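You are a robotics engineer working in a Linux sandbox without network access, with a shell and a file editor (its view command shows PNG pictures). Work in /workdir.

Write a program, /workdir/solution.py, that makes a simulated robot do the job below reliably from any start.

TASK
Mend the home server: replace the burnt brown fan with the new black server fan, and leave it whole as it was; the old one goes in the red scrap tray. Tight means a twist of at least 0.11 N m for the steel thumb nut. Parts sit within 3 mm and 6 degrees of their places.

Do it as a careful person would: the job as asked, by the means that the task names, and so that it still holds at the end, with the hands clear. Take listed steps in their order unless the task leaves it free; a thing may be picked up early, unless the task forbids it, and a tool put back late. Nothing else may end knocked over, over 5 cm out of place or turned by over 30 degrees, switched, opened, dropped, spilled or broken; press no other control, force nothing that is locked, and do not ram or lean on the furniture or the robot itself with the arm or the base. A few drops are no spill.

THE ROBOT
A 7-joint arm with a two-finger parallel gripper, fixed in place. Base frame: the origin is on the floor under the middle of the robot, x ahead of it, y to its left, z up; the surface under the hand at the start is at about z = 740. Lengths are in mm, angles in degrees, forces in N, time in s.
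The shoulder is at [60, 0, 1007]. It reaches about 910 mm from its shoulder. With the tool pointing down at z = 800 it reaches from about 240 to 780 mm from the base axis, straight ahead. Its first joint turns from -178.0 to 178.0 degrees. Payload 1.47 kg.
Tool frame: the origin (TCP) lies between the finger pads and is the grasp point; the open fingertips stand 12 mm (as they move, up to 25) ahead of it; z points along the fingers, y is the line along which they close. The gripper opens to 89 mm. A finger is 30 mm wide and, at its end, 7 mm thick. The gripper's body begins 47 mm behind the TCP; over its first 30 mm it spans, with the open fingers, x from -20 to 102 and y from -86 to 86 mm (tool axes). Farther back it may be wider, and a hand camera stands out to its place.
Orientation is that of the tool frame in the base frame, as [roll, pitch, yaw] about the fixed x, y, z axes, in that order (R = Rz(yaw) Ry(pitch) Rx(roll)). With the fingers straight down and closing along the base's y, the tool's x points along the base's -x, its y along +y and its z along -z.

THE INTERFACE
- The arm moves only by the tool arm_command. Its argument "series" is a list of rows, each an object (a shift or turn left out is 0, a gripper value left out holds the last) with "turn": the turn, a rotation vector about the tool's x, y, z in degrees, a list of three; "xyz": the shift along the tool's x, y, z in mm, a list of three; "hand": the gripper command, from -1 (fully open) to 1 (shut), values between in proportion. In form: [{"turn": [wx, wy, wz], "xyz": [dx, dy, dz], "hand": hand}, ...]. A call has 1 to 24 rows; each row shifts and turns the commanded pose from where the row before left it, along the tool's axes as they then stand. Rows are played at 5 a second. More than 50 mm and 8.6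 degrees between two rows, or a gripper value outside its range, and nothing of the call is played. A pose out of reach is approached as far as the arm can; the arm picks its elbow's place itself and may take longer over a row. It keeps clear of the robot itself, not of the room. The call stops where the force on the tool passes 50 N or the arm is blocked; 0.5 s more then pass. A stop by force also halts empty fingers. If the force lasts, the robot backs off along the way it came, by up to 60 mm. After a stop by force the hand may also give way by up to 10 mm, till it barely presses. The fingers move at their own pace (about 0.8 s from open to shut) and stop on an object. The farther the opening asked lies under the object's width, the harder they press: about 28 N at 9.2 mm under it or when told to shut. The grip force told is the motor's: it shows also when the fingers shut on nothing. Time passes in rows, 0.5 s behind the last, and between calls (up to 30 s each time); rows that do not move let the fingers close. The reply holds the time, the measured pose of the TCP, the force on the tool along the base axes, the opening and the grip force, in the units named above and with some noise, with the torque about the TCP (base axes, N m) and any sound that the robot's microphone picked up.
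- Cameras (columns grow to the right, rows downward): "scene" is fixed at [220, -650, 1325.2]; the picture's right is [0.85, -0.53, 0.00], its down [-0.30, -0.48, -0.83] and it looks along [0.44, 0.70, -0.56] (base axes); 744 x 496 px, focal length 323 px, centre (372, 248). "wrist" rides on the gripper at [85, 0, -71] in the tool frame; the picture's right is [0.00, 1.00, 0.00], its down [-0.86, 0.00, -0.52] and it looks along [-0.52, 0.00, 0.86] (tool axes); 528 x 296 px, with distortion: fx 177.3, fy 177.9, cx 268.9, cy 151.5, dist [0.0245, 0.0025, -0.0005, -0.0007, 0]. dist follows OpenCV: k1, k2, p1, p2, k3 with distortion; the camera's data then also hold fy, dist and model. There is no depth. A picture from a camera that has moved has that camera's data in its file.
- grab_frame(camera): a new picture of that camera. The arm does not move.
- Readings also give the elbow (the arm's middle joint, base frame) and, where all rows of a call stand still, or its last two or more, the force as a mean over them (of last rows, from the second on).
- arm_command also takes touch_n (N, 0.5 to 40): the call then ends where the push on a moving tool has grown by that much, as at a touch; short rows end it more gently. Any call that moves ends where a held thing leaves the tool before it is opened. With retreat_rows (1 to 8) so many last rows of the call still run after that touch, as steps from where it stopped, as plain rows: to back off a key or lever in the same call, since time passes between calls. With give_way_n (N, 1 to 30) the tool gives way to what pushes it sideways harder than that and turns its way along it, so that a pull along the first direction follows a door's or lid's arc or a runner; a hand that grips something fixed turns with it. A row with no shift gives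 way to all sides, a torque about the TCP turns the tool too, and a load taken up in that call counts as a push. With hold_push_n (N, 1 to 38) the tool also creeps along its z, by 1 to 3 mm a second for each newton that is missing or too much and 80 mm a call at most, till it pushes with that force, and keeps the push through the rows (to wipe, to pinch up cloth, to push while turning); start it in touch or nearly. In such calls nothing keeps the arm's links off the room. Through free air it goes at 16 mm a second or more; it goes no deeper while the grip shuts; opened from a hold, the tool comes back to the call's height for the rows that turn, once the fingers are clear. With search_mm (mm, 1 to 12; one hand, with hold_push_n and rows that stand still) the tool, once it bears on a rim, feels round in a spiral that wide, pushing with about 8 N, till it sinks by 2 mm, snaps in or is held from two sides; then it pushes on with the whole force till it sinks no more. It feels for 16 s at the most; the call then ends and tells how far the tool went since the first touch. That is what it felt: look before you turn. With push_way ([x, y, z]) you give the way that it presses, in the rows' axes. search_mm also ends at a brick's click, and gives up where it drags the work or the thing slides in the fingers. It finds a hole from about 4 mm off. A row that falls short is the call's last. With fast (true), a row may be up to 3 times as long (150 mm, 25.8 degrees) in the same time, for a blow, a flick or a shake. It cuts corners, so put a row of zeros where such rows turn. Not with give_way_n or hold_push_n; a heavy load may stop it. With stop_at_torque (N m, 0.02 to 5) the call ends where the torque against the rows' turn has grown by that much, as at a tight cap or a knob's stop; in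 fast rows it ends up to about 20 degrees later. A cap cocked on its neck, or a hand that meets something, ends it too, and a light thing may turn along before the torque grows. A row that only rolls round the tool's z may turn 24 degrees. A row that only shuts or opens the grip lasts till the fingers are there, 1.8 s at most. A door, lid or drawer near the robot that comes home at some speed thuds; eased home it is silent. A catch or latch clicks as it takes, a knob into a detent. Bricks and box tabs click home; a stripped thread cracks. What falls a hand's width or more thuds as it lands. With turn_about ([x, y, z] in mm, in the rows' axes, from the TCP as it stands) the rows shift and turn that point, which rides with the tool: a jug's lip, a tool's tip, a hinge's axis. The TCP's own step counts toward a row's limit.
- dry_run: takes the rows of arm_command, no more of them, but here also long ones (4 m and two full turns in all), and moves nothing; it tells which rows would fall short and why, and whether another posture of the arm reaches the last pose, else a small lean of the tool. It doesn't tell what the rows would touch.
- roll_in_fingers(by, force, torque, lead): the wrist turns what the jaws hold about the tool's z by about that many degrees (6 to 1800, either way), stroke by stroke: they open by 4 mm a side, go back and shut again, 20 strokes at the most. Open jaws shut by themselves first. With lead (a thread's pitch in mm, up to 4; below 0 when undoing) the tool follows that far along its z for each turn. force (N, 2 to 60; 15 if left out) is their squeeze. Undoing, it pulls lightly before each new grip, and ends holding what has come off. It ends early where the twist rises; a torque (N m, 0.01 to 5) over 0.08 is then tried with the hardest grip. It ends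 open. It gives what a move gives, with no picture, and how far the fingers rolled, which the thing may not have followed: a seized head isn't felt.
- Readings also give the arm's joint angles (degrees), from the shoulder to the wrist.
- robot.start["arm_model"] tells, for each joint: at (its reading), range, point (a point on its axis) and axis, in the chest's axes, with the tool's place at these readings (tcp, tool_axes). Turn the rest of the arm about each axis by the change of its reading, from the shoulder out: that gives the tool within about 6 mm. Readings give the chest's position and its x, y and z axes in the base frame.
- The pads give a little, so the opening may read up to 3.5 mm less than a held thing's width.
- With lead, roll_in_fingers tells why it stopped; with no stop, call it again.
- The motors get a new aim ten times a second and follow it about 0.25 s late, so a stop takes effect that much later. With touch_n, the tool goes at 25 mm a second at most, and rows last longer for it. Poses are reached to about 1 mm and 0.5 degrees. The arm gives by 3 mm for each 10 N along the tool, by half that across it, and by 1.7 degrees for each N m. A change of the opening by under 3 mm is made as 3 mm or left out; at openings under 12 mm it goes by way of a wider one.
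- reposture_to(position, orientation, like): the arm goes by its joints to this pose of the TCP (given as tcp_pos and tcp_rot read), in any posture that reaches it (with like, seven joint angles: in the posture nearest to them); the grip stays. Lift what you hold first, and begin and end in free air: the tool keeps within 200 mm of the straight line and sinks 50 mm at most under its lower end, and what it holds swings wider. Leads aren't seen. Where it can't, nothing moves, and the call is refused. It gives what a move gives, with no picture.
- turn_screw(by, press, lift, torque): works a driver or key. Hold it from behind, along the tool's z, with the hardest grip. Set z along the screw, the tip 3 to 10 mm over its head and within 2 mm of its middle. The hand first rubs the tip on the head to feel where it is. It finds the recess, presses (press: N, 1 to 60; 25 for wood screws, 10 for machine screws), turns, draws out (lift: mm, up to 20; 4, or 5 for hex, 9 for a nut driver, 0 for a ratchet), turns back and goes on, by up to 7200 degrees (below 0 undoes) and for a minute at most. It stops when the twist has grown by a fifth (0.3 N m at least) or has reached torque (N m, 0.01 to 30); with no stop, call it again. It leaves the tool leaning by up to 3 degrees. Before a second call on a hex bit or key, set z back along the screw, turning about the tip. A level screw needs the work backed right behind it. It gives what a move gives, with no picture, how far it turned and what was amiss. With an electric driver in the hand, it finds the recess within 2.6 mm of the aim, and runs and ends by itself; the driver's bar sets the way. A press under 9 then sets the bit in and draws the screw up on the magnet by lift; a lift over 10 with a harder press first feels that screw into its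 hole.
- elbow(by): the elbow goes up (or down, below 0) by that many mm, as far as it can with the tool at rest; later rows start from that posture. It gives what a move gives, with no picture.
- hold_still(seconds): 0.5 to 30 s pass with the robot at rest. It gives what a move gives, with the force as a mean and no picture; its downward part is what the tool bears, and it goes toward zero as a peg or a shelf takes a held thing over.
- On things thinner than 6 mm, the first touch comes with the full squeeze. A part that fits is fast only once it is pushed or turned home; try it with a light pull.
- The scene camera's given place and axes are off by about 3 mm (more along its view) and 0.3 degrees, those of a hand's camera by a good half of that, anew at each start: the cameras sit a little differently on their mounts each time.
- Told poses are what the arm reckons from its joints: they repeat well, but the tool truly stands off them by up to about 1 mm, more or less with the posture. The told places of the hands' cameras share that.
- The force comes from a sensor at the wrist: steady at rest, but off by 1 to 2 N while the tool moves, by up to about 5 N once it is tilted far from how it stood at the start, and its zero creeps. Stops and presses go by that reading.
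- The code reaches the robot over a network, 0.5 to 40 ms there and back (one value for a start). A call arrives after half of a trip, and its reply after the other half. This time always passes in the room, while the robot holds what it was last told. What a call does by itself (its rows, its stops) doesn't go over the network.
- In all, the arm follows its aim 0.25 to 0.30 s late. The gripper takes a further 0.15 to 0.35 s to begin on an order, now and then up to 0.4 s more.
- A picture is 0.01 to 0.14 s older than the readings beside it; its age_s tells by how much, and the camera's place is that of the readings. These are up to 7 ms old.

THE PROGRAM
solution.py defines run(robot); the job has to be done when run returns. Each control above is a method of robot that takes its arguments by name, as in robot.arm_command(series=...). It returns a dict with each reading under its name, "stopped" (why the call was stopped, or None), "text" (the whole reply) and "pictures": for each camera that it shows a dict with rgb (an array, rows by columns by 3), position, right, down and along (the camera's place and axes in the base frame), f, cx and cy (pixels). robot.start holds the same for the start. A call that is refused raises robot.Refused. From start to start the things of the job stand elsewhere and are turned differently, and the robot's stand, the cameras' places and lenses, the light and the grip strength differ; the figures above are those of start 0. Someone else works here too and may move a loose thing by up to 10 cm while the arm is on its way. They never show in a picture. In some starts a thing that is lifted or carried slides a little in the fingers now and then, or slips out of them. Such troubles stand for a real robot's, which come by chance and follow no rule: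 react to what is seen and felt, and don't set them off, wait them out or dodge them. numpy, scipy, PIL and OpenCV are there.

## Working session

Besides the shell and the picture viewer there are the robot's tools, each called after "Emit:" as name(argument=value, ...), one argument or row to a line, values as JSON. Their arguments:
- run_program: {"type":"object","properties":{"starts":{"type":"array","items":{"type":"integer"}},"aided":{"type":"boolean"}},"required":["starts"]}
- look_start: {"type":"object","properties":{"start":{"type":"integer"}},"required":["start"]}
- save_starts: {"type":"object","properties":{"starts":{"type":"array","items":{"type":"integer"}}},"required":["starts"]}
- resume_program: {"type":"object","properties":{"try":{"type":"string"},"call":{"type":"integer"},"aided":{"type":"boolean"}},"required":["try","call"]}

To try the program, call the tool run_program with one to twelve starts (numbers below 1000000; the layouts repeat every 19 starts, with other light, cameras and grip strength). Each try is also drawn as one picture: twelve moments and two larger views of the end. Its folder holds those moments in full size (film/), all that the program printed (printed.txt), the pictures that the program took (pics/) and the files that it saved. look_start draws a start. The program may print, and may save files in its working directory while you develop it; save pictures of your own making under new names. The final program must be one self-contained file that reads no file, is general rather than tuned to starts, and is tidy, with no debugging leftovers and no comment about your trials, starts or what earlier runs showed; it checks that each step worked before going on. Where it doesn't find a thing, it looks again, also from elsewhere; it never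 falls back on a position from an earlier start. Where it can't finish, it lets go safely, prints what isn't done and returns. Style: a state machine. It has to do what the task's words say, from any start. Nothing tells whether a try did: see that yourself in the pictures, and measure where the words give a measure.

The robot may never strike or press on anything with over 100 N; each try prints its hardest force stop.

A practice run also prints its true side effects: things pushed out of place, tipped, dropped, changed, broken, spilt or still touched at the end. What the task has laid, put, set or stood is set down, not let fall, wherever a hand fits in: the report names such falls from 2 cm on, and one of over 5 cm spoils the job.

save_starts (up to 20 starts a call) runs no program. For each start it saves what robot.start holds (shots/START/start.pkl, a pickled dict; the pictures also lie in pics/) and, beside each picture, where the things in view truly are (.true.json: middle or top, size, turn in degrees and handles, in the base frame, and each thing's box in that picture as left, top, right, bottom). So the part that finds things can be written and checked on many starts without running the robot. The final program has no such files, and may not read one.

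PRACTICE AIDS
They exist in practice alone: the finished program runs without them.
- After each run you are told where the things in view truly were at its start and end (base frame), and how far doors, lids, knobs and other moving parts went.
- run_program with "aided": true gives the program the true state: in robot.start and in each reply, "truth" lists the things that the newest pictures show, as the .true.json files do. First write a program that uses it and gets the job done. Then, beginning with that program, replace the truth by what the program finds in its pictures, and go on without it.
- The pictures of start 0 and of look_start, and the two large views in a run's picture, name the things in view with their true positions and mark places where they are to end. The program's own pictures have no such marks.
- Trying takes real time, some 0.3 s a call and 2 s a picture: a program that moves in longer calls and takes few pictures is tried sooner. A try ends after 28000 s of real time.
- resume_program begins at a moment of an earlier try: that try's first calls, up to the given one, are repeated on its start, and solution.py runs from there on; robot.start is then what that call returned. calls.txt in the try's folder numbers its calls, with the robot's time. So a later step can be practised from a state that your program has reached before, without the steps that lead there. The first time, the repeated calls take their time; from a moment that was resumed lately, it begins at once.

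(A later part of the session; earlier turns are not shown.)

Emit:
run_program(
  starts=[2,4,5,6,8,13,15,17],
  aided=true,
)

```text
start 2: the program ran to its end; ended at 59 s after 59 calls; force stops 0; side effects: none; picture: runs/007_start2/film.png
truly, at the start (base frame, mm): open home server middle [544.0, 277.0, 770.0], turned -43.0 degrees; black server fan middle [492.0, 298.0, 765.0], turned -43.0 degrees; black server fan middle [726.0, 199.0, 760.0], turned 180.0 degrees; black server fan middle [568.0, 227.0, 765.0], turned -43.0 degrees; blue fan bar middle [530.0, 263.0, 793.0], turned -43.0 degrees; steel thumb nut middle [465.0, 324.0, 794.0], turned -43.0 degrees; steel thumb nut middle [595.0, 201.0, 794.0], turned -43.0 degrees; burnt brown fan middle [530.0, 263.0, 765.0], turned -43.0 degrees; red scrap tray top [315.0, 533.0, 744.0], turned -47.0 degrees
truly, at the end (base frame, mm): open home server middle [544.0, 277.0, 770.0], turned -43.0 degrees; black server fan middle [492.0, 298.0, 765.0], turned -43.0 degrees; black server fan middle [726.0, 199.0, 760.0], turned 180.0 degrees; black server fan middle [568.0, 227.0, 765.0], turned -43.0 degrees; blue fan bar middle [530.0, 263.0, 793.0], turned -43.0 degrees; steel thumb nut middle [465.0, 324.0, 794.0], turned -43.0 degrees; steel thumb nut middle [595.0, 201.0, 794.0], turned -43.0 degrees; burnt brown fan middle [530.0, 263.0, 765.0], turned -43.0 degrees; red scrap tray top [315.0, 533.0, 744.0], turned -47.0 degrees; server leaflet middle [596.0, 524.0, 883.0], turned -46.0 degrees; red scrap tray middle [315.0, 533.0, 754.0], turned -47.0 degrees
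J3,7 [-19.9, 75.0] 
go e=[-0.2 -0.1 10.3] |t 37.0 [464.0, 324.3, 825.3] [179.9, 0.1, -42.8] F [-0.2, 0.0, 0.8] T [-0.02, 0.01, -0.01] w 0.0 18.9 J3,7 [-19.5, 74.6] stopped in row 9: the force on the tool changed by as much as was asked; the commanded pose now lies on the row's line, as far along as the tool got
go e=[-0.8 -0.1  0.3] |t 38.4 [463.4, 324.3, 850.3] [-179.9, 0.1, -42.8] F [0.2, -0.2, -0.1] T [0.05, 0.04, 0.0] w 88.2 0.1 J3,7 [-20.0, 75.7] 
go e=[-0.3  0.   0.1] |t 41.4 [529.7, 263.0, 900.1] [179.9, -0.1, 47.1] F [0.3, 0.2, -0.4] T [-0.01, 0.04, 0.0] w 88.2 0.0 J3,7 [-9.9, -20.2] 
go e=[0.1 0.1 0.4] |t 44.3 [532.2, 262.5, 900.4] [-179.9, 0.2, 137.8] F [0.3, -0.1, -0.4] T [0.05, 0.04, 0.01] w 88.2 0.0 J3,7 [-0.2, -108.5] 
c9 |t 45.1 [532.2, 262.3, 900.4] [-179.9, 0.2, 137.6] F [0.4, -0.1, -0.4] T [0.04, 0.06, 0.01] w 88.2 0.0 J3,7 [-0.2, -108.4] 
fan {'name': 'black server fan', 'centre': [726.0, 199.0, 760.0], 'size': [40.0, 28.0, 40.0], 'yaw': 180.0, 'tilt': 0, 'foot_top_z': [740.0, 780.0]}
go e=[ 0.1 -0.3  0.3] |t 46.3 [582.4, 155.8, 900.3] [-180.0, -0.1, 136.9] F [0.1, 0.1, -0.9] T [0.02, 0.02, 0.0] w 88.2 0.0 J3,7 [-3.5, -121.3] 
go e=[-0.4 -0.5  1. ] |t 47.7 [725.6, 198.5, 881.0] [-179.9, -0.2, 136.7] F [0.3, 0.1, 0.7] T [0.01, 0.03, -0.01] w 46.0 0.2 J3,7 [-1.7, -120.8] 
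f0 |t 48.5 [725.8, 198.6, 880.0] [180.0, 0.0, 136.7] F [0.0, 0.1, 0.0] T [0.0, 0.0, -0.01] w 46.0 0.0 J3,7 [-1.8, -120.7] 
go e=[-0.4  0.9  0.5] |t 49.5 [725.6, 199.9, 830.5] [180.0, 0.0, 136.8] F [0.4, 0.1, 0.1] T [0.01, 0.03, -0.01] w 46.0 0.1 J3,7 [-4.0, -121.6] 
f1 |t 50.3 [725.7, 199.4, 830.5] [180.0, 0.0, 136.8] F [0.4, 0.3, -0.1] T [-0.03, 0.05, 0.0] w 46.0 0.1 J3,7 [-4.0, -121.6] 
go e=[-0.8  0.2 -0.4] |t 51.4 [725.2, 199.2, 899.6] [180.0, 0.0, 136.7] F [0.1, 0.0, 0.1] T [0.05, 0.02, -0.01] w 46.0 0.1 J3,7 [-3.5, -121.1] 
go e=[-0.3  0.6  0.7] |t 52.9 [582.0, 156.7, 900.7] [179.9, 0.1, 136.8] F [0.5, 0.2, 0.2] T [-0.01, 0.09, 0.0] w 46.0 0.0 J3,7 [-3.0, -120.8] 
tray {'name': 'red scrap tray', 'top': [315.0, 533.0, 744.0], 'size': [114.0, 94.0], 'yaw': -47.0}
go e=[-0.1  0.1  0.2] |t 56.1 [314.9, 533.1, 880.2] [-179.8, 0.0, 154.2] F [0.1, 0.2, -0.1] T [0.02, 0.04, 0.0] w 46.0 0.1 J3,7 [13.5, -85.1] 
t0 |t 56.8 [314.9, 533.5, 879.9] [-179.8, -0.1, 154.2] F [0.2, 0.1, -0.2] T [0.02, 0.03, 0.0] w 46.0 0.1 J3,7 [13.5, -85.0] 
go e=[-0.4 -0.4  0.2] |t 59.3 [529.6, 262.6, 950.2] [180.0, -0.1, 154.4] F [0.6, 0.4, -0.3] T [-0.02, 0.09, 0.0] w 46.0 0.1 J3,7 [5.2, -124.3]

start 4: the program ran to its end; ended at 64 s after 59 calls; force stops 0; side effects: none; picture: runs/007_start4/film.png
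truly, at the start (base frame, mm): open home server middle [519.0, 370.0, 770.0], turned -23.0 degrees; black server fan middle [463.0, 371.0, 765.0], turned -23.0 degrees; black server fan middle [641.0, 195.0, 760.0], turned 157.0 degrees; black server fan middle [559.0, 331.0, 765.0], turned -23.0 degrees; blue fan bar middle [511.0, 351.0, 793.0], turned -23.0 degrees; steel thumb nut middle [428.0, 386.0, 794.0], turned -23.0 degrees; steel thumb nut middle [594.0, 316.0, 794.0], turned -23.0 degrees; burnt brown fan middle [511.0, 351.0, 765.0], turned -23.0 degrees; red scrap tray top [356.0, 555.0, 744.0], turned -44.0 degrees
truly, at the end (base frame, mm): open home server middle [519.0, 370.0, 770.0], turned -23.0 degrees; black server fan middle [463.0, 371.0, 765.0], turned -23.0 degrees; black server fan middle [641.0, 195.0, 760.0], turned 157.0 degrees; black server fan middle [559.0, 331.0, 765.0], turned -23.0 degrees; blue fan bar middle [511.0, 351.0, 793.0], turned -23.0 degrees; steel thumb nut middle [428.0, 386.0, 794.0], turned -23.0 degrees; steel thumb nut middle [594.0, 316.0, 794.0], turned -23.0 degrees; burnt brown fan middle [511.0, 351.0, 765.0], turned -23.0 degrees; red scrap tray top [356.0, 555.0, 744.0], turned -44.0 degrees; server leaflet middle [641.0, 602.0, 883.0], turned -45.0 degrees; red scrap tray middle [356.0, 555.0, 754.0], turned -44.0 degrees
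3,7 [-24.7, 60.5] 
go e=[ 0.4 -0.1  9.7] |t 40.2 [428.6, 386.1, 824.7] [179.8, 0.0, -22.9] F [-0.4, 0.0, 0.4] T [-0.02, -0.02, 0.0] w 0.0 21.2 J3,7 [-24.2, 60.0] stopped in row 10: the force on the tool changed by as much as was asked; the commanded pose now lies on the row's line, as far along as the tool got
go e=[-0.1 -0.4 -0.1] |t 41.6 [428.1, 385.8, 849.9] [-179.9, 0.0, -23.0] F [-0.1, 0.2, -0.1] T [-0.03, -0.02, 0.0] w 88.5 0.0 J3,7 [-24.8, 61.1] 
go e=[0.  0.4 0. ] |t 44.6 [511.0, 351.4, 900.0] [180.0, 0.0, 67.0] F [-0.1, 0.3, 0.2] T [-0.04, -0.02, 0.01] w 88.5 0.0 J3,7 [-11.2, -32.5] 
go e=[0.2 0.4 0.5] |t 47.6 [513.4, 351.5, 900.5] [179.9, 0.1, 157.6] F [-0.1, 0.2, -0.1] T [-0.03, -0.01, 0.0] w 88.5 0.1 J3,7 [1.9, -119.2] 
c9 |t 48.4 [513.3, 351.3, 900.5] [-180.0, 0.1, 157.4] F [0.0, 0.2, -0.1] T [-0.03, -0.01, 0.0] w 88.5 0.0 J3,7 [1.9, -119.0] 
fan {'name': 'black server fan', 'centre': [641.0, 195.0, 760.0], 'size': [40.0, 28.0, 40.0], 'yaw': 157.0, 'tilt': 0, 'foot_top_z': [740.0, 780.0]}
go e=[-0.2  0.6  0.4] |t 50.2 [498.6, 147.9, 900.4] [179.8, 0.0, 138.7] F [-0.1, 0.2, 0.3] T [-0.03, -0.01, 0.01] w 88.5 0.0 J3,7 [-5.6, -120.4] 
go e=[0.5 0.6 0.4] |t 51.6 [641.5, 195.6, 880.4] [-179.9, -0.2, 138.6] F [0.1, 0.6, 0.1] T [-0.09, -0.01, 0.0] w 46.5 0.2 J3,7 [-7.4, -122.8] 
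f0 |t 52.3 [640.9, 195.6, 880.0] [180.0, -0.1, 138.6] F [0.0, 0.1, 0.0] T [-0.01, -0.01, 0.0] w 46.5 0.0 J3,7 [-7.4, -122.8] 
go e=[0.4 0.7 0.9] |t 53.4 [641.4, 195.7, 830.9] [180.0, -0.1, 138.6] F [0.0, 0.3, 0.2] T [-0.04, 0.0, 0.01] w 46.5 0.1 J3,7 [-6.6, -123.0] 
f1 |t 54.1 [641.2, 195.6, 830.4] [-179.9, -0.1, 138.6] F [0.0, 0.3, -0.1] T [-0.04, 0.0, 0.01] w 46.5 0.1 J3,7 [-6.6, -123.0] 
go e=[0.2 0.4 0.5] |t 55.3 [641.2, 195.4, 900.5] [180.0, -0.1, 138.6] F [0.1, 0.3, -0.2] T [-0.03, 0.01, 0.0] w 46.5 0.1 J3,7 [-6.2, -122.3] 
go e=[ 0.  -0.2  0.4] |t 56.7 [498.8, 147.1, 900.4] [179.9, 0.0, 138.7] F [-0.1, -0.4, -0.1] T [0.06, -0.01, 0.01] w 46.5 0.0 J3,7 [-8.4, -120.6] 
tray {'name': 'red scrap tray', 'top': [356.0, 555.0, 744.0], 'size': [114.0, 94.0], 'yaw': -44.0}
go e=[ 0.1 -0.7  1.8] |t 60.2 [356.1, 554.3, 881.8] [-179.9, 0.0, 152.2] F [0.1, 0.1, 0.3] T [-0.01, 0.01, 0.01] w 46.5 0.0 J3,7 [8.7, -87.0] 
t0 |t 61.8 [355.6, 555.1, 880.1] [-179.8, 0.0, 152.2] F [-0.1, -0.1, -0.2] T [0.02, 0.0, 0.0] w 46.5 0.1 J3,7 [8.7, -87.0] 
go e=[-0.2  0.4  1. ] |t 63.8 [510.8, 351.4, 951.0] [-180.0, -0.1, 152.1] F [0.2, 0.5, -0.4] T [-0.05, 0.02, 0.0] w 46.5 0.1 J3,7 [2.6, -113.7]

start 5: the program ran to its end; ended at 64 s after 59 calls; force stops 0; side effects: none; picture: runs/007_start5/film.png
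truly, at the start (base frame, mm): open home server middle [371.0, 491.0, 770.0], turned -56.0 degrees; black server fan middle [325.0, 523.0, 765.0], turned -56.0 degrees; black server fan middle [692.0, 397.0, 760.0], turned 25.0 degrees; black server fan middle [383.0, 437.0, 765.0], turned -56.0 degrees; blue fan bar middle [354.0, 480.0, 793.0], turned -56.0 degrees; steel thumb nut middle [304.0, 555.0, 794.0], turned -56.0 degrees; steel thumb nut middle [404.0, 405.0, 794.0], turned -56.0 degrees; burnt brown fan middle [354.0, 480.0, 765.0], turned -56.0 degrees; red scrap tray top [145.0, 670.0, 744.0], turned -36.0 degrees; red scrap tray middle [145.0, 670.0, 754.0], turned -36.0 degrees
truly, at the end (base frame, mm): open home server middle [371.0, 491.0, 770.0], turned -56.0 degrees; black server fan middle [325.0, 523.0, 765.0], turned -56.0 degrees; black server fan middle [692.0, 397.0, 760.0], turned 25.0 degrees; black server fan middle [383.0, 437.0, 765.0], turned -56.0 degrees; blue fan bar middle [354.0, 480.0, 793.0], turned -56.0 degrees; steel thumb nut middle [304.0, 555.0, 794.0], turned -56.0 degrees; steel thumb nut middle [404.0, 405.0, 794.0], turned -56.0 degrees; burnt brown fan middle [354.0, 480.0, 765.0], turned -56.0 degrees; red scrap tray top [145.0, 670.0, 744.0], turned -36.0 degrees; server leaflet middle [520.0, 690.0, 883.0], turned -37.0 degrees; red scrap tray middle [145.0, 670.0, 754.0], turned -36.0 degrees
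commanded pose now lies on the row's line, as far along as the tool got
go e=[-0.3 -0.2  0.1] |t 39.3 [303.4, 554.4, 850.1] [180.0, 0.0, -56.0] F [0.3, 0.1, 0.2] T [-0.01, 0.04, 0.0] w 88.0 0.1 J3,7 [-29.6, 110.2] 
go e=[-0.8  0.9  0.9] |t 42.6 [353.2, 480.9, 900.9] [180.0, -0.1, 34.1] F [-0.4, 0.3, 0.1] T [-0.02, -0.04, 0.0] w 88.0 0.1 J3,7 [-18.4, 19.2] 
go e=[0.4 0.2 0.3] |t 45.5 [356.3, 479.1, 900.3] [179.9, 0.2, 124.5] F [-0.1, 0.1, 0.4] T [-0.02, -0.01, 0.0] w 88.0 0.1 J3,7 [-2.8, -66.8] 
c9 |t 46.3 [356.1, 479.1, 900.5] [179.9, 0.2, 124.4] F [0.1, 0.4, 0.5] T [-0.07, 0.01, 0.0] w 88.0 0.0 J3,7 [-2.8, -66.7] 
fan {'name': 'black server fan', 'centre': [692.0, 397.0, 760.0], 'size': [40.0, 28.0, 40.0], 'yaw': 25.0, 'tilt': 0, 'foot_top_z': [740.0, 780.0]}
go e=[ 0.5 -0.3  0.4] |t 48.6 [565.5, 316.9, 900.4] [-179.9, 0.0, 152.1] F [0.0, 0.0, 0.2] T [0.01, 0.01, -0.01] w 88.0 0.1 J3,7 [-6.5, -122.1] 
go e=[-28.4 -18.    4.3] |t 50.2 [663.6, 379.0, 884.3] [179.9, -0.1, 152.2] F [0.0, -0.5, 0.6] T [0.07, -0.01, 0.0] w 46.4 0.0 J3,7 [-5.4, -121.2] out of reach, approached as far as the arm can: row 4 (row 4: the arm is stretched; short by 34.0 mm and 0.0 degrees)
f0 |t 51.0 [663.6, 379.1, 884.8] [179.9, 0.0, 152.2] F [0.2, -0.1, 0.2] T [0.02, 0.03, 0.0] w 46.4 0.0 J3,7 [-5.4, -121.2] 
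go e=[-28.5 -17.5   4.8] |t 52.0 [663.5, 379.5, 834.8] [179.9, 0.0, 152.2] F [0.0, 0.2, 0.6] T [-0.03, 0.0, 0.01] w 46.4 0.1 J3,7 [-5.2, -121.7] 
f1 |t 52.8 [663.6, 379.2, 834.8] [179.8, 0.0, 152.2] F [0.2, 0.1, 0.6] T [-0.01, 0.02, 0.01] w 46.4 0.0 J3,7 [-5.2, -121.7] 
go e=[-29.4 -18.5  -7.2] |t 53.9 [662.6, 378.5, 892.8] [179.9, 0.0, 152.2] F [0.1, 0.0, 0.1] T [0.0, 0.02, 0.0] w 46.4 0.0 J3,7 [-4.0, -120.9] out of reach, approached as far as the arm can: row 2 (row 2: the arm is stretched; short by 12.0 mm and 0.0 degrees)
go e=[-30.5 -18.8  -7.4] |t 55.7 [534.5, 298.4, 892.6] [179.8, 0.0, 152.2] F [0.0, -0.2, 0.4] T [0.04, 0.02, -0.01] w 46.4 0.0 J3,7 [-4.0, -121.3] 
tray {'name': 'red scrap tray', 'top': [145.0, 670.0, 744.0], 'size': [114.0, 94.0], 'yaw': -36.0}
go e=[-29.  -18.6  -7.4] |t 59.9 [116.0, 651.4, 872.6] [-179.9, 0.2, 172.5] F [0.1, 0.1, 0.4] T [-0.01, 0.01, 0.0] w 46.4 0.1 J3,7 [13.3, -82.1] 
t0 |t 61.5 [116.0, 651.4, 872.6] [-179.9, 0.2, 172.5] F [0.1, 0.1, 0.3] T [-0.01, 0.02, 0.0] w 46.4 0.0 J3,7 [13.3, -82.1] 
go e=[-29.4 -19.8  -7.6] |t 63.8 [324.6, 460.2, 942.4] [180.0, 0.1, 172.5] F [0.4, -0.2, 0.4] T [0.02, 0.06, 0.0] w 46.4 0.0 J3,7 [11.2, -110.2]

start 6: the program ran to its end; ended at 65 s after 59 calls; force stops 0; side effects: none; picture: runs/007_start6/film.png
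truly, at the start (base frame, mm): open home server middle [378.0, 603.0, 770.0], turned -44.0 degrees; black server fan middle [326.0, 624.0, 765.0], turned -44.0 degrees; black server fan middle [544.0, 491.0, 760.0], turned 13.0 degrees; black server fan middle [401.0, 552.0, 765.0], turned -44.0 degrees; blue fan bar middle [363.0, 588.0, 793.0], turned -44.0 degrees; steel thumb nut middle [299.0, 651.0, 794.0], turned -44.0 degrees; steel thumb nut middle [428.0, 525.0, 794.0], turned -44.0 degrees; burnt brown fan middle [363.0, 588.0, 765.0], turned -44.0 degrees; red scrap tray top [192.0, 744.0, 744.0], turned -35.0 degrees
truly, at the end (base frame, mm): open home server middle [378.0, 603.0, 770.0], turned -44.0 degrees; black server fan middle [326.0, 624.0, 765.0], turned -44.0 degrees; black server fan middle [544.0, 491.0, 760.0], turned 13.0 degrees; black server fan middle [401.0, 552.0, 765.0], turned -44.0 degrees; blue fan bar middle [363.0, 588.0, 793.0], turned -44.0 degrees; steel thumb nut middle [299.0, 651.0, 794.0], turned -44.0 degrees; steel thumb nut middle [428.0, 525.0, 794.0], turned -44.0 degrees; burnt brown fan middle [363.0, 588.0, 765.0], turned -44.0 degrees; red scrap tray top [192.0, 744.0, 744.0], turned -35.0 degrees; server leaflet middle [526.0, 776.0, 883.0], turned -33.0 degrees; red scrap tray middle [192.0, 744.0, 754.0], turned -35.0 degrees
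J3,7 [-29.8, 102.5] stopped in row 10: the force on the tool changed by as much as was asked; the commanded pose now lies on the row's line, as far along as the tool got
go e=[ 12.1 -14.2   0.3] |t 43.3 [310.4, 636.3, 850.3] [-179.9, 0.1, -45.6] F [0.0, -0.2, 0.3] T [0.03, 0.0, 0.0] w 87.5 0.1 J3,7 [-30.0, 103.1] 
go e=[ 10.3 -16.8   0.1] |t 46.4 [373.3, 571.2, 900.1] [-179.9, 0.0, 44.4] F [-0.2, 0.3, -0.3] T [-0.03, -0.02, -0.01] w 87.5 0.1 J3,7 [-17.5, 10.5] 
go e=[ 10.4 -16.1   0.7] |t 49.5 [375.5, 571.2, 900.7] [179.8, 0.0, 134.7] F [-0.1, -0.4, -0.1] T [0.07, -0.01, 0.0] w 87.5 0.1 J3,7 [-1.8, -74.2] 
c9 |t 50.3 [375.2, 570.7, 900.6] [179.9, 0.0, 134.7] F [-0.2, 0.1, 0.1] T [0.0, -0.02, 0.0] w 87.5 0.1 J3,7 [-1.8, -74.3] 
fan {'name': 'black server fan', 'centre': [544.0, 491.0, 760.0], 'size': [40.0, 28.0, 40.0], 'yaw': 13.0, 'tilt': 0, 'foot_top_z': [740.0, 780.0]}
go e=[  4.5 -19.1   0.3] |t 52.2 [443.2, 365.1, 900.3] [179.7, -0.1, 163.6] F [-0.1, 0.0, -0.1] T [-0.01, 0.01, 0.0] w 87.5 0.1 J3,7 [0.4, -120.1] 
go e=[  7.8 -21.7   0.3] |t 53.7 [551.8, 469.3, 880.3] [-180.0, -0.2, 163.5] F [0.0, 0.1, 0.3] T [-0.01, 0.0, 0.0] w 45.9 0.1 J3,7 [-1.2, -120.4] 
f0 |t 54.5 [551.8, 469.6, 880.6] [179.9, -0.1, 163.6] F [0.0, -0.2, 0.0] T [0.03, 0.01, 0.0] w 45.9 0.1 J3,7 [-1.2, -120.4] 
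go e=[  7.2 -21.4   1.1] |t 55.5 [551.2, 469.6, 831.1] [179.9, -0.1, 163.6] F [0.0, 0.0, 0.3] T [0.0, 0.01, 0.0] w 45.9 0.0 J3,7 [-0.7, -120.2] 
f1 |t 56.3 [551.7, 469.7, 830.4] [179.9, -0.1, 163.6] F [0.0, -0.1, 0.1] T [0.02, 0.0, 0.0] w 45.9 0.0 J3,7 [-0.7, -120.2] 
go e=[  7.2 -21.    1. ] |t 57.5 [551.2, 470.0, 901.0] [179.9, -0.1, 163.6] F [-0.1, 0.2, 0.1] T [-0.02, 0.0, -0.01] w 45.9 0.0 J3,7 [0.0, -119.9] 
go e=[  4.7 -18.8  -0.1] |t 58.9 [443.4, 365.4, 899.9] [179.7, 0.0, 163.6] F [-0.1, 0.2, 0.1] T [-0.02, -0.02, 0.01] w 45.9 0.1 J3,7 [-1.6, -120.4] 
tray {'name': 'red scrap tray', 'top': [192.0, 744.0, 744.0], 'size': [114.0, 94.0], 'yaw': -35.0}
go e=[ 40.  -51.5   1.8] |t 61.9 [232.0, 692.5, 881.8] [-180.0, 0.1, 167.9] F [0.0, 0.1, 0.2] T [0.0, 0.01, 0.0] w 45.9 0.0 J3,7 [5.8, -90.7] out of reach, approached as far as the arm can: row 10 (row 10: the arm is stretched; short by 8.0 mm and 0.0 degrees)
t0 |t 62.7 [232.2, 692.5, 882.2] [179.9, 0.1, 167.8] F [0.0, 0.0, 0.1] T [0.02, 0.02, 0.0] w 45.9 0.1 J3,7 [5.8, -90.7] 
go e=[ 33.1 -58.4   1.8] |t 64.9 [396.1, 529.6, 951.8] [179.8, 0.0, 167.9] F [-0.6, -0.4, -0.1] T [0.07, -0.07, 0.0] w 45.9 0.0 J3,7 [2.9, -109.5]

start 8: the program ran to its end; ended at 64 s after 59 calls; force stops 0; side effects: none; picture: runs/007_start8/film.png
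truly, at the start (base frame, mm): open home server middle [587.0, 266.0, 770.0], turned -54.0 degrees; black server fan middle [539.0, 296.0, 765.0], turned -54.0 degrees; black server fan middle [821.0, 119.0, 760.0], turned -96.0 degrees; black server fan middle [601.0, 212.0, 765.0], turned -54.0 degrees; blue fan bar middle [570.0, 254.0, 793.0], turned -54.0 degrees; steel thumb nut middle [517.0, 327.0, 794.0], turned -54.0 degrees; steel thumb nut middle [623.0, 182.0, 794.0], turned -54.0 degrees; burnt brown fan middle [570.0, 254.0, 765.0], turned -54.0 degrees; red scrap tray top [436.0, 493.0, 744.0], turned -52.0 degrees
truly, at the end (base frame, mm): open home server middle [587.0, 266.0, 770.0], turned -54.0 degrees; black server fan middle [539.0, 296.0, 765.0], turned -54.0 degrees; black server fan middle [821.0, 119.0, 760.0], turned -96.0 degrees; black server fan middle [601.0, 212.0, 765.0], turned -54.0 degrees; blue fan bar middle [570.0, 254.0, 793.0], turned -54.0 degrees; steel thumb nut middle [517.0, 327.0, 794.0], turned -54.0 degrees; steel thumb nut middle [623.0, 182.0, 794.0], turned -54.0 degrees; burnt brown fan middle [570.0, 254.0, 765.0], turned -54.0 degrees; red scrap tray top [436.0, 493.0, 744.0], turned -52.0 degrees; server leaflet middle [745.0, 428.0, 883.0], turned -51.0 degrees; red scrap tray middle [436.0, 493.0, 754.0], turned -52.0 degrees
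mmanded pose now lies on the row's line, as far along as the tool got
go e=[ 0.  -0.3  0.1] |t 42.6 [517.1, 326.5, 850.1] [-179.8, -0.1, -54.1] F [0.1, 0.1, -0.3] T [-0.02, 0.01, 0.0] w 88.0 0.0 J3,7 [-22.8, 81.4] 
go e=[0.2 0.  0.5] |t 45.7 [570.2, 254.0, 900.5] [-179.9, 0.0, 36.1] F [0.1, 0.5, -0.1] T [-0.08, 0.01, 0.0] w 88.0 0.1 J3,7 [-9.7, -12.5] 
go e=[0.2 0.3 0.5] |t 48.7 [572.2, 253.3, 900.5] [179.9, 0.0, 126.8] F [-0.1, 0.4, 0.1] T [-0.07, -0.01, 0.01] w 88.0 0.0 J3,7 [2.5, -99.7] 
c9 |t 49.5 [572.4, 253.1, 900.5] [179.9, 0.0, 126.6] F [0.0, 0.1, -0.2] T [-0.02, -0.01, 0.01] w 88.0 0.0 J3,7 [2.4, -99.6] 
fan {'name': 'black server fan', 'centre': [821.0, 119.0, 760.0], 'size': [40.0, 28.0, 40.0], 'yaw': -96.0, 'tilt': 0, 'foot_top_z': [740.0, 780.0]}
go e=[0.4 0.5 0.4] |t 51.0 [673.2, 96.3, 900.4] [-180.0, -0.1, 128.9] F [0.2, 0.3, 0.3] T [-0.04, 0.0, 0.0] w 88.0 0.0 J3,7 [-0.4, -120.1] 
go e=[-56.5  -8.9   7.2] |t 52.7 [764.5, 110.1, 887.2] [179.8, -0.1, 128.8] F [0.0, 0.0, 0.2] T [-0.01, -0.01, 0.0] w 46.4 0.2 J3,7 [0.2, -119.9] out of reach, approached as far as the arm can: row 3 (row 3: the arm is stretched; short by 20.0 mm and 0.0 degrees)
f0 |t 53.5 [764.4, 110.0, 887.1] [179.8, -0.1, 128.8] F [-0.1, 0.4, -0.1] T [-0.07, -0.02, 0.0] w 46.4 0.0 J3,7 [0.2, -119.9] 
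go e=[-56.7  -8.6   8.7] |t 54.5 [764.3, 110.4, 838.7] [179.8, -0.1, 128.8] F [0.0, 0.2, 0.2] T [-0.04, -0.01, 0.0] w 46.4 0.0 J3,7 [-0.4, -120.1] 
f1 |t 55.3 [764.3, 110.1, 837.4] [179.8, -0.1, 128.8] F [-0.1, -0.2, 0.0] T [0.03, -0.01, 0.0] w 46.4 0.0 J3,7 [-0.4, -120.1] 
go e=[-58.1  -8.7  -4.1] |t 56.3 [762.9, 110.3, 895.9] [179.7, 0.0, 128.8] F [0.1, -0.2, -0.1] T [0.02, 0.02, 0.0] w 46.4 0.0 J3,7 [-0.1, -120.0] out of reach, approached as far as the arm can: row 2 (row 2: the arm is stretched; short by 12.0 mm and 0.0 degrees)
go e=[-58.2  -9.2  -5.3] |t 58.0 [614.6, 86.6, 894.7] [179.8, -0.1, 128.8] F [0.1, 0.1, 0.4] T [-0.02, 0.03, 0.0] w 46.4 0.3 J3,7 [0.6, -119.9] 
tray {'name': 'red scrap tray', 'top': [436.0, 493.0, 744.0], 'size': [114.0, 94.0], 'yaw': -52.0}
go e=[-58.1  -9.6  -6.3] |t 61.0 [377.9, 483.4, 873.7] [179.8, 0.3, 142.4] F [0.1, 0.0, 0.4] T [-0.01, 0.01, 0.0] w 46.4 0.1 J3,7 [16.4, -79.7] 
t0 |t 61.7 [377.4, 483.3, 873.9] [179.7, 0.2, 142.4] F [-0.2, 0.0, -0.1] T [-0.01, -0.02, 0.0] w 46.4 0.0 J3,7 [16.5, -79.8] 
go e=[-59.2  -9.4  -5.6] |t 63.9 [510.8, 244.6, 944.4] [179.7, 0.1, 142.6] F [0.3, 0.1, 0.2] T [-0.03, 0.06, 0.0] w 46.4 0.0 J3,7 [9.7, -112.9]

start 13: the program ran to its end; ended at 67 s after 59 calls; force stops 0; side effects: none; picture: runs/007_start13/film.png
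truly, at the start (base frame, mm): open home server middle [574.0, 154.0, 770.0], turned -41.0 degrees; black server fan middle [521.0, 172.0, 765.0], turned -41.0 degrees; black server fan middle [682.0, -8.0, 760.0], turned 85.0 degrees; black server fan middle [600.0, 104.0, 765.0], turned -41.0 degrees; blue fan bar middle [560.0, 138.0, 793.0], turned -41.0 degrees; steel thumb nut middle [493.0, 197.0, 794.0], turned -41.0 degrees; steel thumb nut middle [628.0, 79.0, 794.0], turned -41.0 degrees; burnt brown fan middle [560.0, 138.0, 765.0], turned -41.0 degrees; red scrap tray top [403.0, 417.0, 744.0], turned -52.0 degrees
truly, at the end (base frame, mm): open home server middle [574.0, 154.0, 770.0], turned -41.0 degrees; black server fan middle [521.0, 172.0, 765.0], turned -41.0 degrees; black server fan middle [682.0, -8.0, 760.0], turned 85.0 degrees; black server fan middle [600.0, 104.0, 765.0], turned -41.0 degrees; blue fan bar middle [560.0, 138.0, 793.0], turned -41.0 degrees; steel thumb nut middle [493.0, 197.0, 794.0], turned -41.0 degrees; steel thumb nut middle [628.0, 79.0, 794.0], turned -41.0 degrees; burnt brown fan middle [560.0, 138.0, 765.0], turned -41.0 degrees; red scrap tray top [403.0, 417.0, 744.0], turned -52.0 degrees; server leaflet middle [757.0, 311.0, 883.0], turned -49.0 degrees; red scrap tray middle [403.0, 417.0, 754.0], turned -52.0 degrees
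0.2  9.6] |t 44.3 [491.3, 196.8, 824.6] [-179.9, 0.0, -40.9] F [-0.2, 0.3, 0.9] T [-0.04, -0.04, 0.01] w 0.0 22.6 J3,7 [-11.4, 62.4] stopped in row 10: the force on the tool changed by as much as was asked; the commanded pose now lies on the row's line, as far along as the tool got
go e=[-0.6 -0.5 -0.1] |t 45.6 [491.5, 196.5, 849.9] [-179.9, 0.1, -40.9] F [-0.1, 0.5, 0.4] T [-0.06, -0.03, 0.0] w 88.1 0.1 J3,7 [-11.6, 63.1] 
go e=[-0.5  0.4  0.5] |t 48.6 [559.5, 138.4, 900.5] [-179.8, 0.0, 49.1] F [0.0, 0.4, 0.6] T [-0.05, -0.01, -0.02] w 88.1 0.0 J3,7 [-5.6, -34.9] 
go e=[-0.5 -0.7  0.7] |t 51.5 [561.7, 136.7, 900.7] [-179.9, -0.1, 139.4] F [-0.1, 0.2, 0.6] T [-0.04, -0.02, -0.01] w 88.1 0.1 J3,7 [4.5, -123.3] 
c9 |t 52.3 [561.7, 136.6, 900.7] [-179.9, -0.1, 139.5] F [0.0, 0.2, 0.6] T [-0.04, -0.01, 0.0] w 88.1 0.1 J3,7 [4.5, -123.4] 
fan {'name': 'black server fan', 'centre': [682.0, -8.0, 760.0], 'size': [40.0, 28.0, 40.0], 'yaw': 85.0, 'tilt': 0, 'foot_top_z': [740.0, 780.0]}
go e=[-1.1  0.4  0.7] |t 53.7 [530.9, -5.7, 900.7] [179.9, -0.1, 119.3] F [-0.4, 0.9, 0.2] T [-0.11, -0.06, -0.01] w 88.1 0.1 J3,7 [-3.1, -120.4] 
go e=[-0.9  0.4  0.2] |t 55.6 [681.1, -7.6, 880.2] [-179.9, -0.1, 119.3] F [0.1, 0.2, 0.4] T [-0.03, 0.02, -0.01] w 46.8 0.1 J3,7 [-4.7, -121.8] 
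f0 |t 56.4 [681.1, -7.6, 880.2] [-179.9, -0.1, 119.3] F [0.2, 0.0, 0.5] T [-0.01, 0.02, -0.01] w 46.8 0.1 J3,7 [-4.7, -121.8] 
go e=[-0.6 -0.3 -0.4] |t 57.4 [681.4, -8.3, 829.6] [-179.9, -0.1, 119.3] F [0.1, 0.1, 0.6] T [-0.01, -0.01, -0.02] w 46.8 0.0 J3,7 [-4.1, -121.9] 
f1 |t 58.1 [681.2, -8.5, 829.9] [-180.0, -0.1, 119.3] F [-0.2, 0.2, 0.3] T [-0.03, -0.04, -0.02] w 46.8 0.0 J3,7 [-4.1, -121.9] 
go e=[-1.  -0.2  0.9] |t 59.3 [681.0, -8.2, 900.9] [-180.0, 0.0, 119.3] F [0.0, 0.1, 1.3] T [-0.01, -0.01, -0.01] w 46.8 0.0 J3,7 [-3.8, -121.4] 
go e=[-0.9 -0.2 -0.1] |t 60.8 [531.1, -6.3, 899.9] [-180.0, 0.0, 119.3] F [-0.2, 0.4, 0.2] T [-0.05, -0.04, -0.01] w 46.8 0.0 J3,7 [-3.4, -120.4] 
tray {'name': 'red scrap tray', 'top': [403.0, 417.0, 744.0], 'size': [114.0, 94.0], 'yaw': -52.0}
go e=[-0.1 -0.3 -0.8] |t 63.7 [402.9, 416.7, 879.2] [-179.7, 0.0, 140.2] F [0.3, 0.2, 0.5] T [-0.03, 0.03, -0.01] w 46.8 0.0 J3,7 [17.3, -84.8] 
t0 |t 64.5 [402.5, 416.7, 879.6] [-179.9, -0.1, 140.3] F [0.2, 0.0, 0.5] T [0.01, 0.01, -0.01] w 46.8 0.1 J3,7 [17.4, -84.9] 
go e=[-0.8 -0.8  0.3] |t 66.9 [559.2, 137.2, 950.3] [-179.9, -0.3, 140.3] F [0.0, 0.9, 0.2] T [-0.14, -0.01, -0.01] w 46.8 0.0 J3,7 [5.7, -124.3]

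start 15: the program ran to its end; ended at 64 s after 59 calls; force stops 0; side effects: none; picture: runs/007_start15/film.png
truly, at the start (base frame, mm): open home server middle [616.0, 340.0, 770.0], turned -61.0 degrees; black server fan middle [573.0, 376.0, 765.0], turned -61.0 degrees; black server fan middle [798.0, 228.0, 760.0], turned 36.0 degrees; black server fan middle [623.0, 285.0, 765.0], turned -61.0 degrees; blue fan bar middle [598.0, 330.0, 793.0], turned -61.0 degrees; steel thumb nut middle [555.0, 409.0, 794.0], turned -61.0 degrees; steel thumb nut middle [641.0, 251.0, 794.0], turned -61.0 degrees; burnt brown fan middle [598.0, 330.0, 765.0], turned -61.0 degrees; red scrap tray top [416.0, 548.0, 744.0], turned -45.0 degrees; red scrap tray middle [416.0, 548.0, 754.0], turned -45.0 degrees; server leaflet middle [759.0, 525.0, 883.0], turned -45.0 degrees
truly, at the end (base frame, mm): open home server middle [616.0, 340.0, 770.0], turned -61.0 degrees; black server fan middle [573.0, 376.0, 765.0], turned -61.0 degrees; black server fan middle [798.0, 228.0, 760.0], turned 36.0 degrees; black server fan middle [623.0, 285.0, 765.0], turned -61.0 degrees; blue fan bar middle [598.0, 330.0, 793.0], turned -61.0 degrees; steel thumb nut middle [555.0, 409.0, 794.0], turned -61.0 degrees; steel thumb nut middle [641.0, 251.0, 794.0], turned -61.0 degrees; burnt brown fan middle [598.0, 330.0, 765.0], turned -61.0 degrees; red scrap tray top [416.0, 548.0, 744.0], turned -45.0 degrees; server leaflet middle [759.0, 525.0, 883.0], turned -45.0 degrees; red scrap tray middle [416.0, 548.0, 754.0], turned -45.0 degrees
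ommanded pose now lies on the row's line, as far along as the tool got
go e=[-0.5  0.7  0.7] |t 43.6 [553.9, 409.4, 850.7] [-179.9, 0.0, -60.9] F [0.2, 0.1, 0.1] T [-0.02, 0.04, 0.0] w 88.1 0.1 J3,7 [-26.4, 89.7] 
go e=[-0.2  0.7  1.1] |t 46.6 [597.8, 330.7, 901.1] [-180.0, -0.2, 29.2] F [-0.1, -0.2, 0.2] T [0.02, -0.01, 0.0] w 88.1 0.0 J3,7 [-10.9, -1.4] 
go e=[-0.7  0.3  0.6] |t 49.6 [599.1, 329.0, 900.6] [179.9, 0.0, 119.8] F [-0.1, 0.3, 0.3] T [-0.05, -0.01, 0.0] w 88.1 0.0 J3,7 [4.3, -86.8] 
c9 |t 50.4 [599.0, 328.9, 900.4] [180.0, 0.0, 119.6] F [0.2, -0.1, 0.3] T [0.01, 0.04, 0.01] w 88.1 0.1 J3,7 [4.3, -86.7] 
fan {'name': 'black server fan', 'centre': [798.0, 228.0, 760.0], 'size': [40.0, 28.0, 40.0], 'yaw': 36.0, 'tilt': 0, 'foot_top_z': [740.0, 780.0]}
go e=[-1.1  1.5  0.6] |t 51.8 [653.6, 185.2, 900.6] [179.8, 0.0, 137.6] F [-0.6, 0.5, 0.4] T [-0.05, -0.09, 0.0] w 88.1 0.0 J3,7 [5.7, -118.3] 
go e=[-57.9 -17.2   7.5] |t 53.1 [740.1, 210.8, 887.5] [180.0, -0.1, 137.4] F [0.0, -0.1, 0.1] T [0.01, 0.0, 0.0] w 45.9 0.0 J3,7 [1.9, -119.9] out of reach, approached as far as the arm can: row 3 (row 3: the arm is stretched; short by 23.0 mm and 0.0 degrees)
f0 |t 53.9 [740.4, 210.9, 888.3] [179.9, -0.1, 137.4] F [-0.1, -0.1, 0.2] T [0.01, -0.02, 0.0] w 45.9 0.1 J3,7 [1.9, -119.9] 
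go e=[-58.2 -17.3   9. ] |t 54.9 [739.8, 210.7, 839.0] [179.9, -0.1, 137.4] F [0.0, 0.0, 0.6] T [-0.01, 0.0, 0.01] w 46.2 0.0 J3,7 [2.3, -119.5] 
f1 |t 55.7 [740.0, 210.8, 837.9] [179.9, -0.1, 137.4] F [-0.1, 0.2, 0.2] T [-0.03, -0.01, 0.0] w 45.9 0.0 J3,7 [2.3, -119.6] 
go e=[-59.  -17.9  -3.5] |t 56.9 [739.0, 210.1, 896.5] [179.9, 0.0, 137.4] F [0.0, 0.0, -0.1] T [-0.01, 0.0, 0.0] w 45.9 0.2 J3,7 [2.3, -119.8] out of reach, approached as far as the arm can: row 2 (row 2: the arm is stretched; short by 12.0 mm and 0.0 degrees)
go e=[-59.9 -18.1  -4.5] |t 58.6 [594.8, 165.6, 895.5] [179.7, 0.0, 137.4] F [-0.1, -0.4, 0.1] T [0.06, 0.01, 0.0] w 45.9 0.0 J3,7 [3.0, -119.5] 
tray {'name': 'red scrap tray', 'top': [416.0, 548.0, 744.0], 'size': [114.0, 94.0], 'yaw': -45.0}
go e=[-59.7 -17.9  -3.9] |t 61.4 [356.3, 530.1, 876.1] [-179.8, 0.1, 146.7] F [0.2, 0.1, 0.0] T [-0.02, 0.02, 0.0] w 45.9 0.1 J3,7 [15.0, -80.3] 
t0 |t 62.1 [356.0, 529.8, 876.2] [-179.9, 0.0, 146.8] F [0.2, 0.0, 0.1] T [0.0, 0.04, 0.0] w 45.9 0.0 J3,7 [15.1, -80.4] 
go e=[-60.3 -18.   -4.4] |t 64.4 [537.7, 312.0, 945.6] [179.9, -0.2, 147.0] F [-0.1, 0.0, 0.2] T [0.01, -0.01, 0.0] w 45.9 0.0 J3,7 [10.5, -111.4]

start 17: the program ran to its end; ended at 60 s after 59 calls; force stops 0; side effects: none; picture: runs/007_start17/film.png
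truly, at the start (base frame, mm): open home server middle [382.0, 367.0, 770.0], turned -46.0 degrees; black server fan middle [332.0, 390.0, 765.0], turned -46.0 degrees; black server fan middle [609.0, 331.0, 760.0], turned -60.0 degrees; black server fan middle [404.0, 315.0, 765.0], turned -46.0 degrees; blue fan bar middle [368.0, 352.0, 793.0], turned -46.0 degrees; steel thumb nut middle [305.0, 417.0, 794.0], turned -46.0 degrees; steel thumb nut middle [430.0, 288.0, 794.0], turned -46.0 degrees; burnt brown fan middle [368.0, 353.0, 765.0], turned -46.0 degrees; red scrap tray top [179.0, 521.0, 744.0], turned -32.0 degrees; red scrap tray middle [179.0, 521.0, 754.0], turned -32.0 degrees
truly, at the end (base frame, mm): open home server middle [382.0, 367.0, 770.0], turned -46.0 degrees; black server fan middle [332.0, 390.0, 765.0], turned -46.0 degrees; black server fan middle [609.0, 331.0, 760.0], turned -60.0 degrees; black server fan middle [404.0, 315.0, 765.0], turned -46.0 degrees; blue fan bar middle [368.0, 352.0, 793.0], turned -46.0 degrees; steel thumb nut middle [305.0, 417.0, 794.0], turned -46.0 degrees; steel thumb nut middle [430.0, 288.0, 794.0], turned -46.0 degrees; burnt brown fan middle [368.0, 353.0, 765.0], turned -46.0 degrees; red scrap tray top [179.0, 521.0, 744.0], turned -32.0 degrees; server leaflet middle [608.0, 513.0, 883.0], turned -28.0 degrees; red scrap tray middle [179.0, 521.0, 754.0], turned -32.0 degrees
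, 105.1] 
go e=[-0.4  0.5 10.2] |t 37.9 [305.1, 417.2, 825.2] [179.9, -0.1, -45.8] F [0.0, 0.0, 0.6] T [-0.02, 0.0, 0.0] w 0.0 20.3 J3,7 [-1.6, 105.0] stopped in row 10: the force on the tool changed by as much as was asked; the commanded pose now lies on the row's line, as far along as the tool got
go e=[-0.6 -0.   0.1] |t 39.2 [304.9, 416.7, 850.1] [-180.0, -0.1, -45.8] F [-0.3, 0.2, 0.1] T [-0.03, -0.06, 0.01] w 87.9 0.0 J3,7 [-1.5, 105.1] 
go e=[0.2 0.5 0.5] |t 42.2 [368.2, 352.5, 900.5] [-180.0, 0.2, 44.2] F [0.0, 0.2, 0.5] T [-0.03, -0.01, -0.01] w 87.9 0.0 J3,7 [1.5, 4.7] 
go e=[-0.4 -0.1  0.5] |t 45.1 [369.7, 351.2, 900.5] [180.0, -0.1, 134.6] F [-0.2, 0.2, 0.2] T [-0.03, -0.04, 0.0] w 87.9 0.2 J3,7 [6.1, -85.7] 
c9 |t 45.9 [369.7, 351.3, 900.6] [180.0, -0.1, 134.4] F [-0.2, 0.3, 0.2] T [-0.05, -0.04, 0.0] w 87.9 0.1 J3,7 [6.1, -85.5] 
fan {'name': 'black server fan', 'centre': [609.0, 331.0, 760.0], 'size': [40.0, 28.0, 40.0], 'yaw': -60.0, 'tilt': 0, 'foot_top_z': [740.0, 780.0]}
go e=[ 0.3 -0.3  0.4] |t 47.6 [480.8, 253.3, 900.4] [179.9, 0.1, 151.0] F [-0.2, 0.3, 0.0] T [-0.05, -0.04, 0.01] w 87.9 0.1 J3,7 [-0.3, -119.9] 
go e=[-0.2  0.3  0.1] |t 49.5 [608.8, 331.3, 880.1] [-179.9, 0.0, 151.1] F [-0.1, 0.3, 0.0] T [-0.05, -0.02, 0.0] w 46.4 0.0 J3,7 [-3.0, -121.0] 
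f0 |t 50.3 [608.7, 331.3, 880.3] [-179.9, 0.0, 151.1] F [-0.1, 0.1, 0.1] T [-0.02, -0.01, 0.01] w 46.4 0.1 J3,7 [-3.0, -121.0] 
go e=[-0.4  0.7  0.7] |t 51.3 [608.6, 331.7, 830.7] [-179.9, 0.0, 151.1] F [-0.3, 0.2, 0.2] T [-0.04, -0.05, -0.01] w 46.4 0.1 J3,7 [-2.3, -120.8] 
f1 |t 52.0 [608.6, 331.5, 830.7] [-179.9, 0.0, 151.1] F [-0.2, 0.2, 0.1] T [-0.05, -0.04, 0.0] w 46.4 0.0 J3,7 [-2.4, -120.8] 
go e=[-0.1  0.1  0.9] |t 53.2 [608.9, 331.1, 900.9] [-179.9, 0.0, 151.0] F [-0.1, 0.3, 0.3] T [-0.04, -0.02, 0.0] w 46.4 0.1 J3,7 [-1.7, -120.5] 
go e=[-0.3  0.3 -0.2] |t 54.7 [480.2, 253.9, 899.8] [-179.9, 0.1, 151.1] F [-0.3, 0.2, 0.0] T [-0.03, -0.05, 0.0] w 46.4 0.0 J3,7 [-3.4, -120.3] 
tray {'name': 'red scrap tray', 'top': [179.0, 521.0, 744.0], 'size': [114.0, 94.0], 'yaw': -32.0}
go e=[ 0.  -0.3  0.2] |t 57.5 [179.0, 520.7, 880.2] [-179.7, 0.2, 166.9] F [-0.3, 0.0, 0.3] T [0.0, -0.07, 0.0] w 46.4 0.0 J3,7 [15.4, -85.4] 
t0 |t 58.3 [178.8, 520.2, 880.2] [-179.8, 0.2, 167.0] F [-0.4, 0.4, 0.3] T [-0.06, -0.07, 0.0] w 46.4 0.0 J3,7 [15.5, -85.5] 
go e=[0. 0. 1.] |t 60.5 [368.0, 352.0, 951.0] [-180.0, 0.1, 167.1] F [-0.4, 0.2, 0.0] T [-0.04, -0.07, 0.01] w 46.4 0.0 J3,7 [5.7, -118.2]
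```

```bash
ls /workdir/runs
```

```text
002_start1
003_start9
004_start9
005_start9
006_start9
007_start13
007_start15
007_start17
007_start2
007_start4
007_start5
007_start6
007_start8
```

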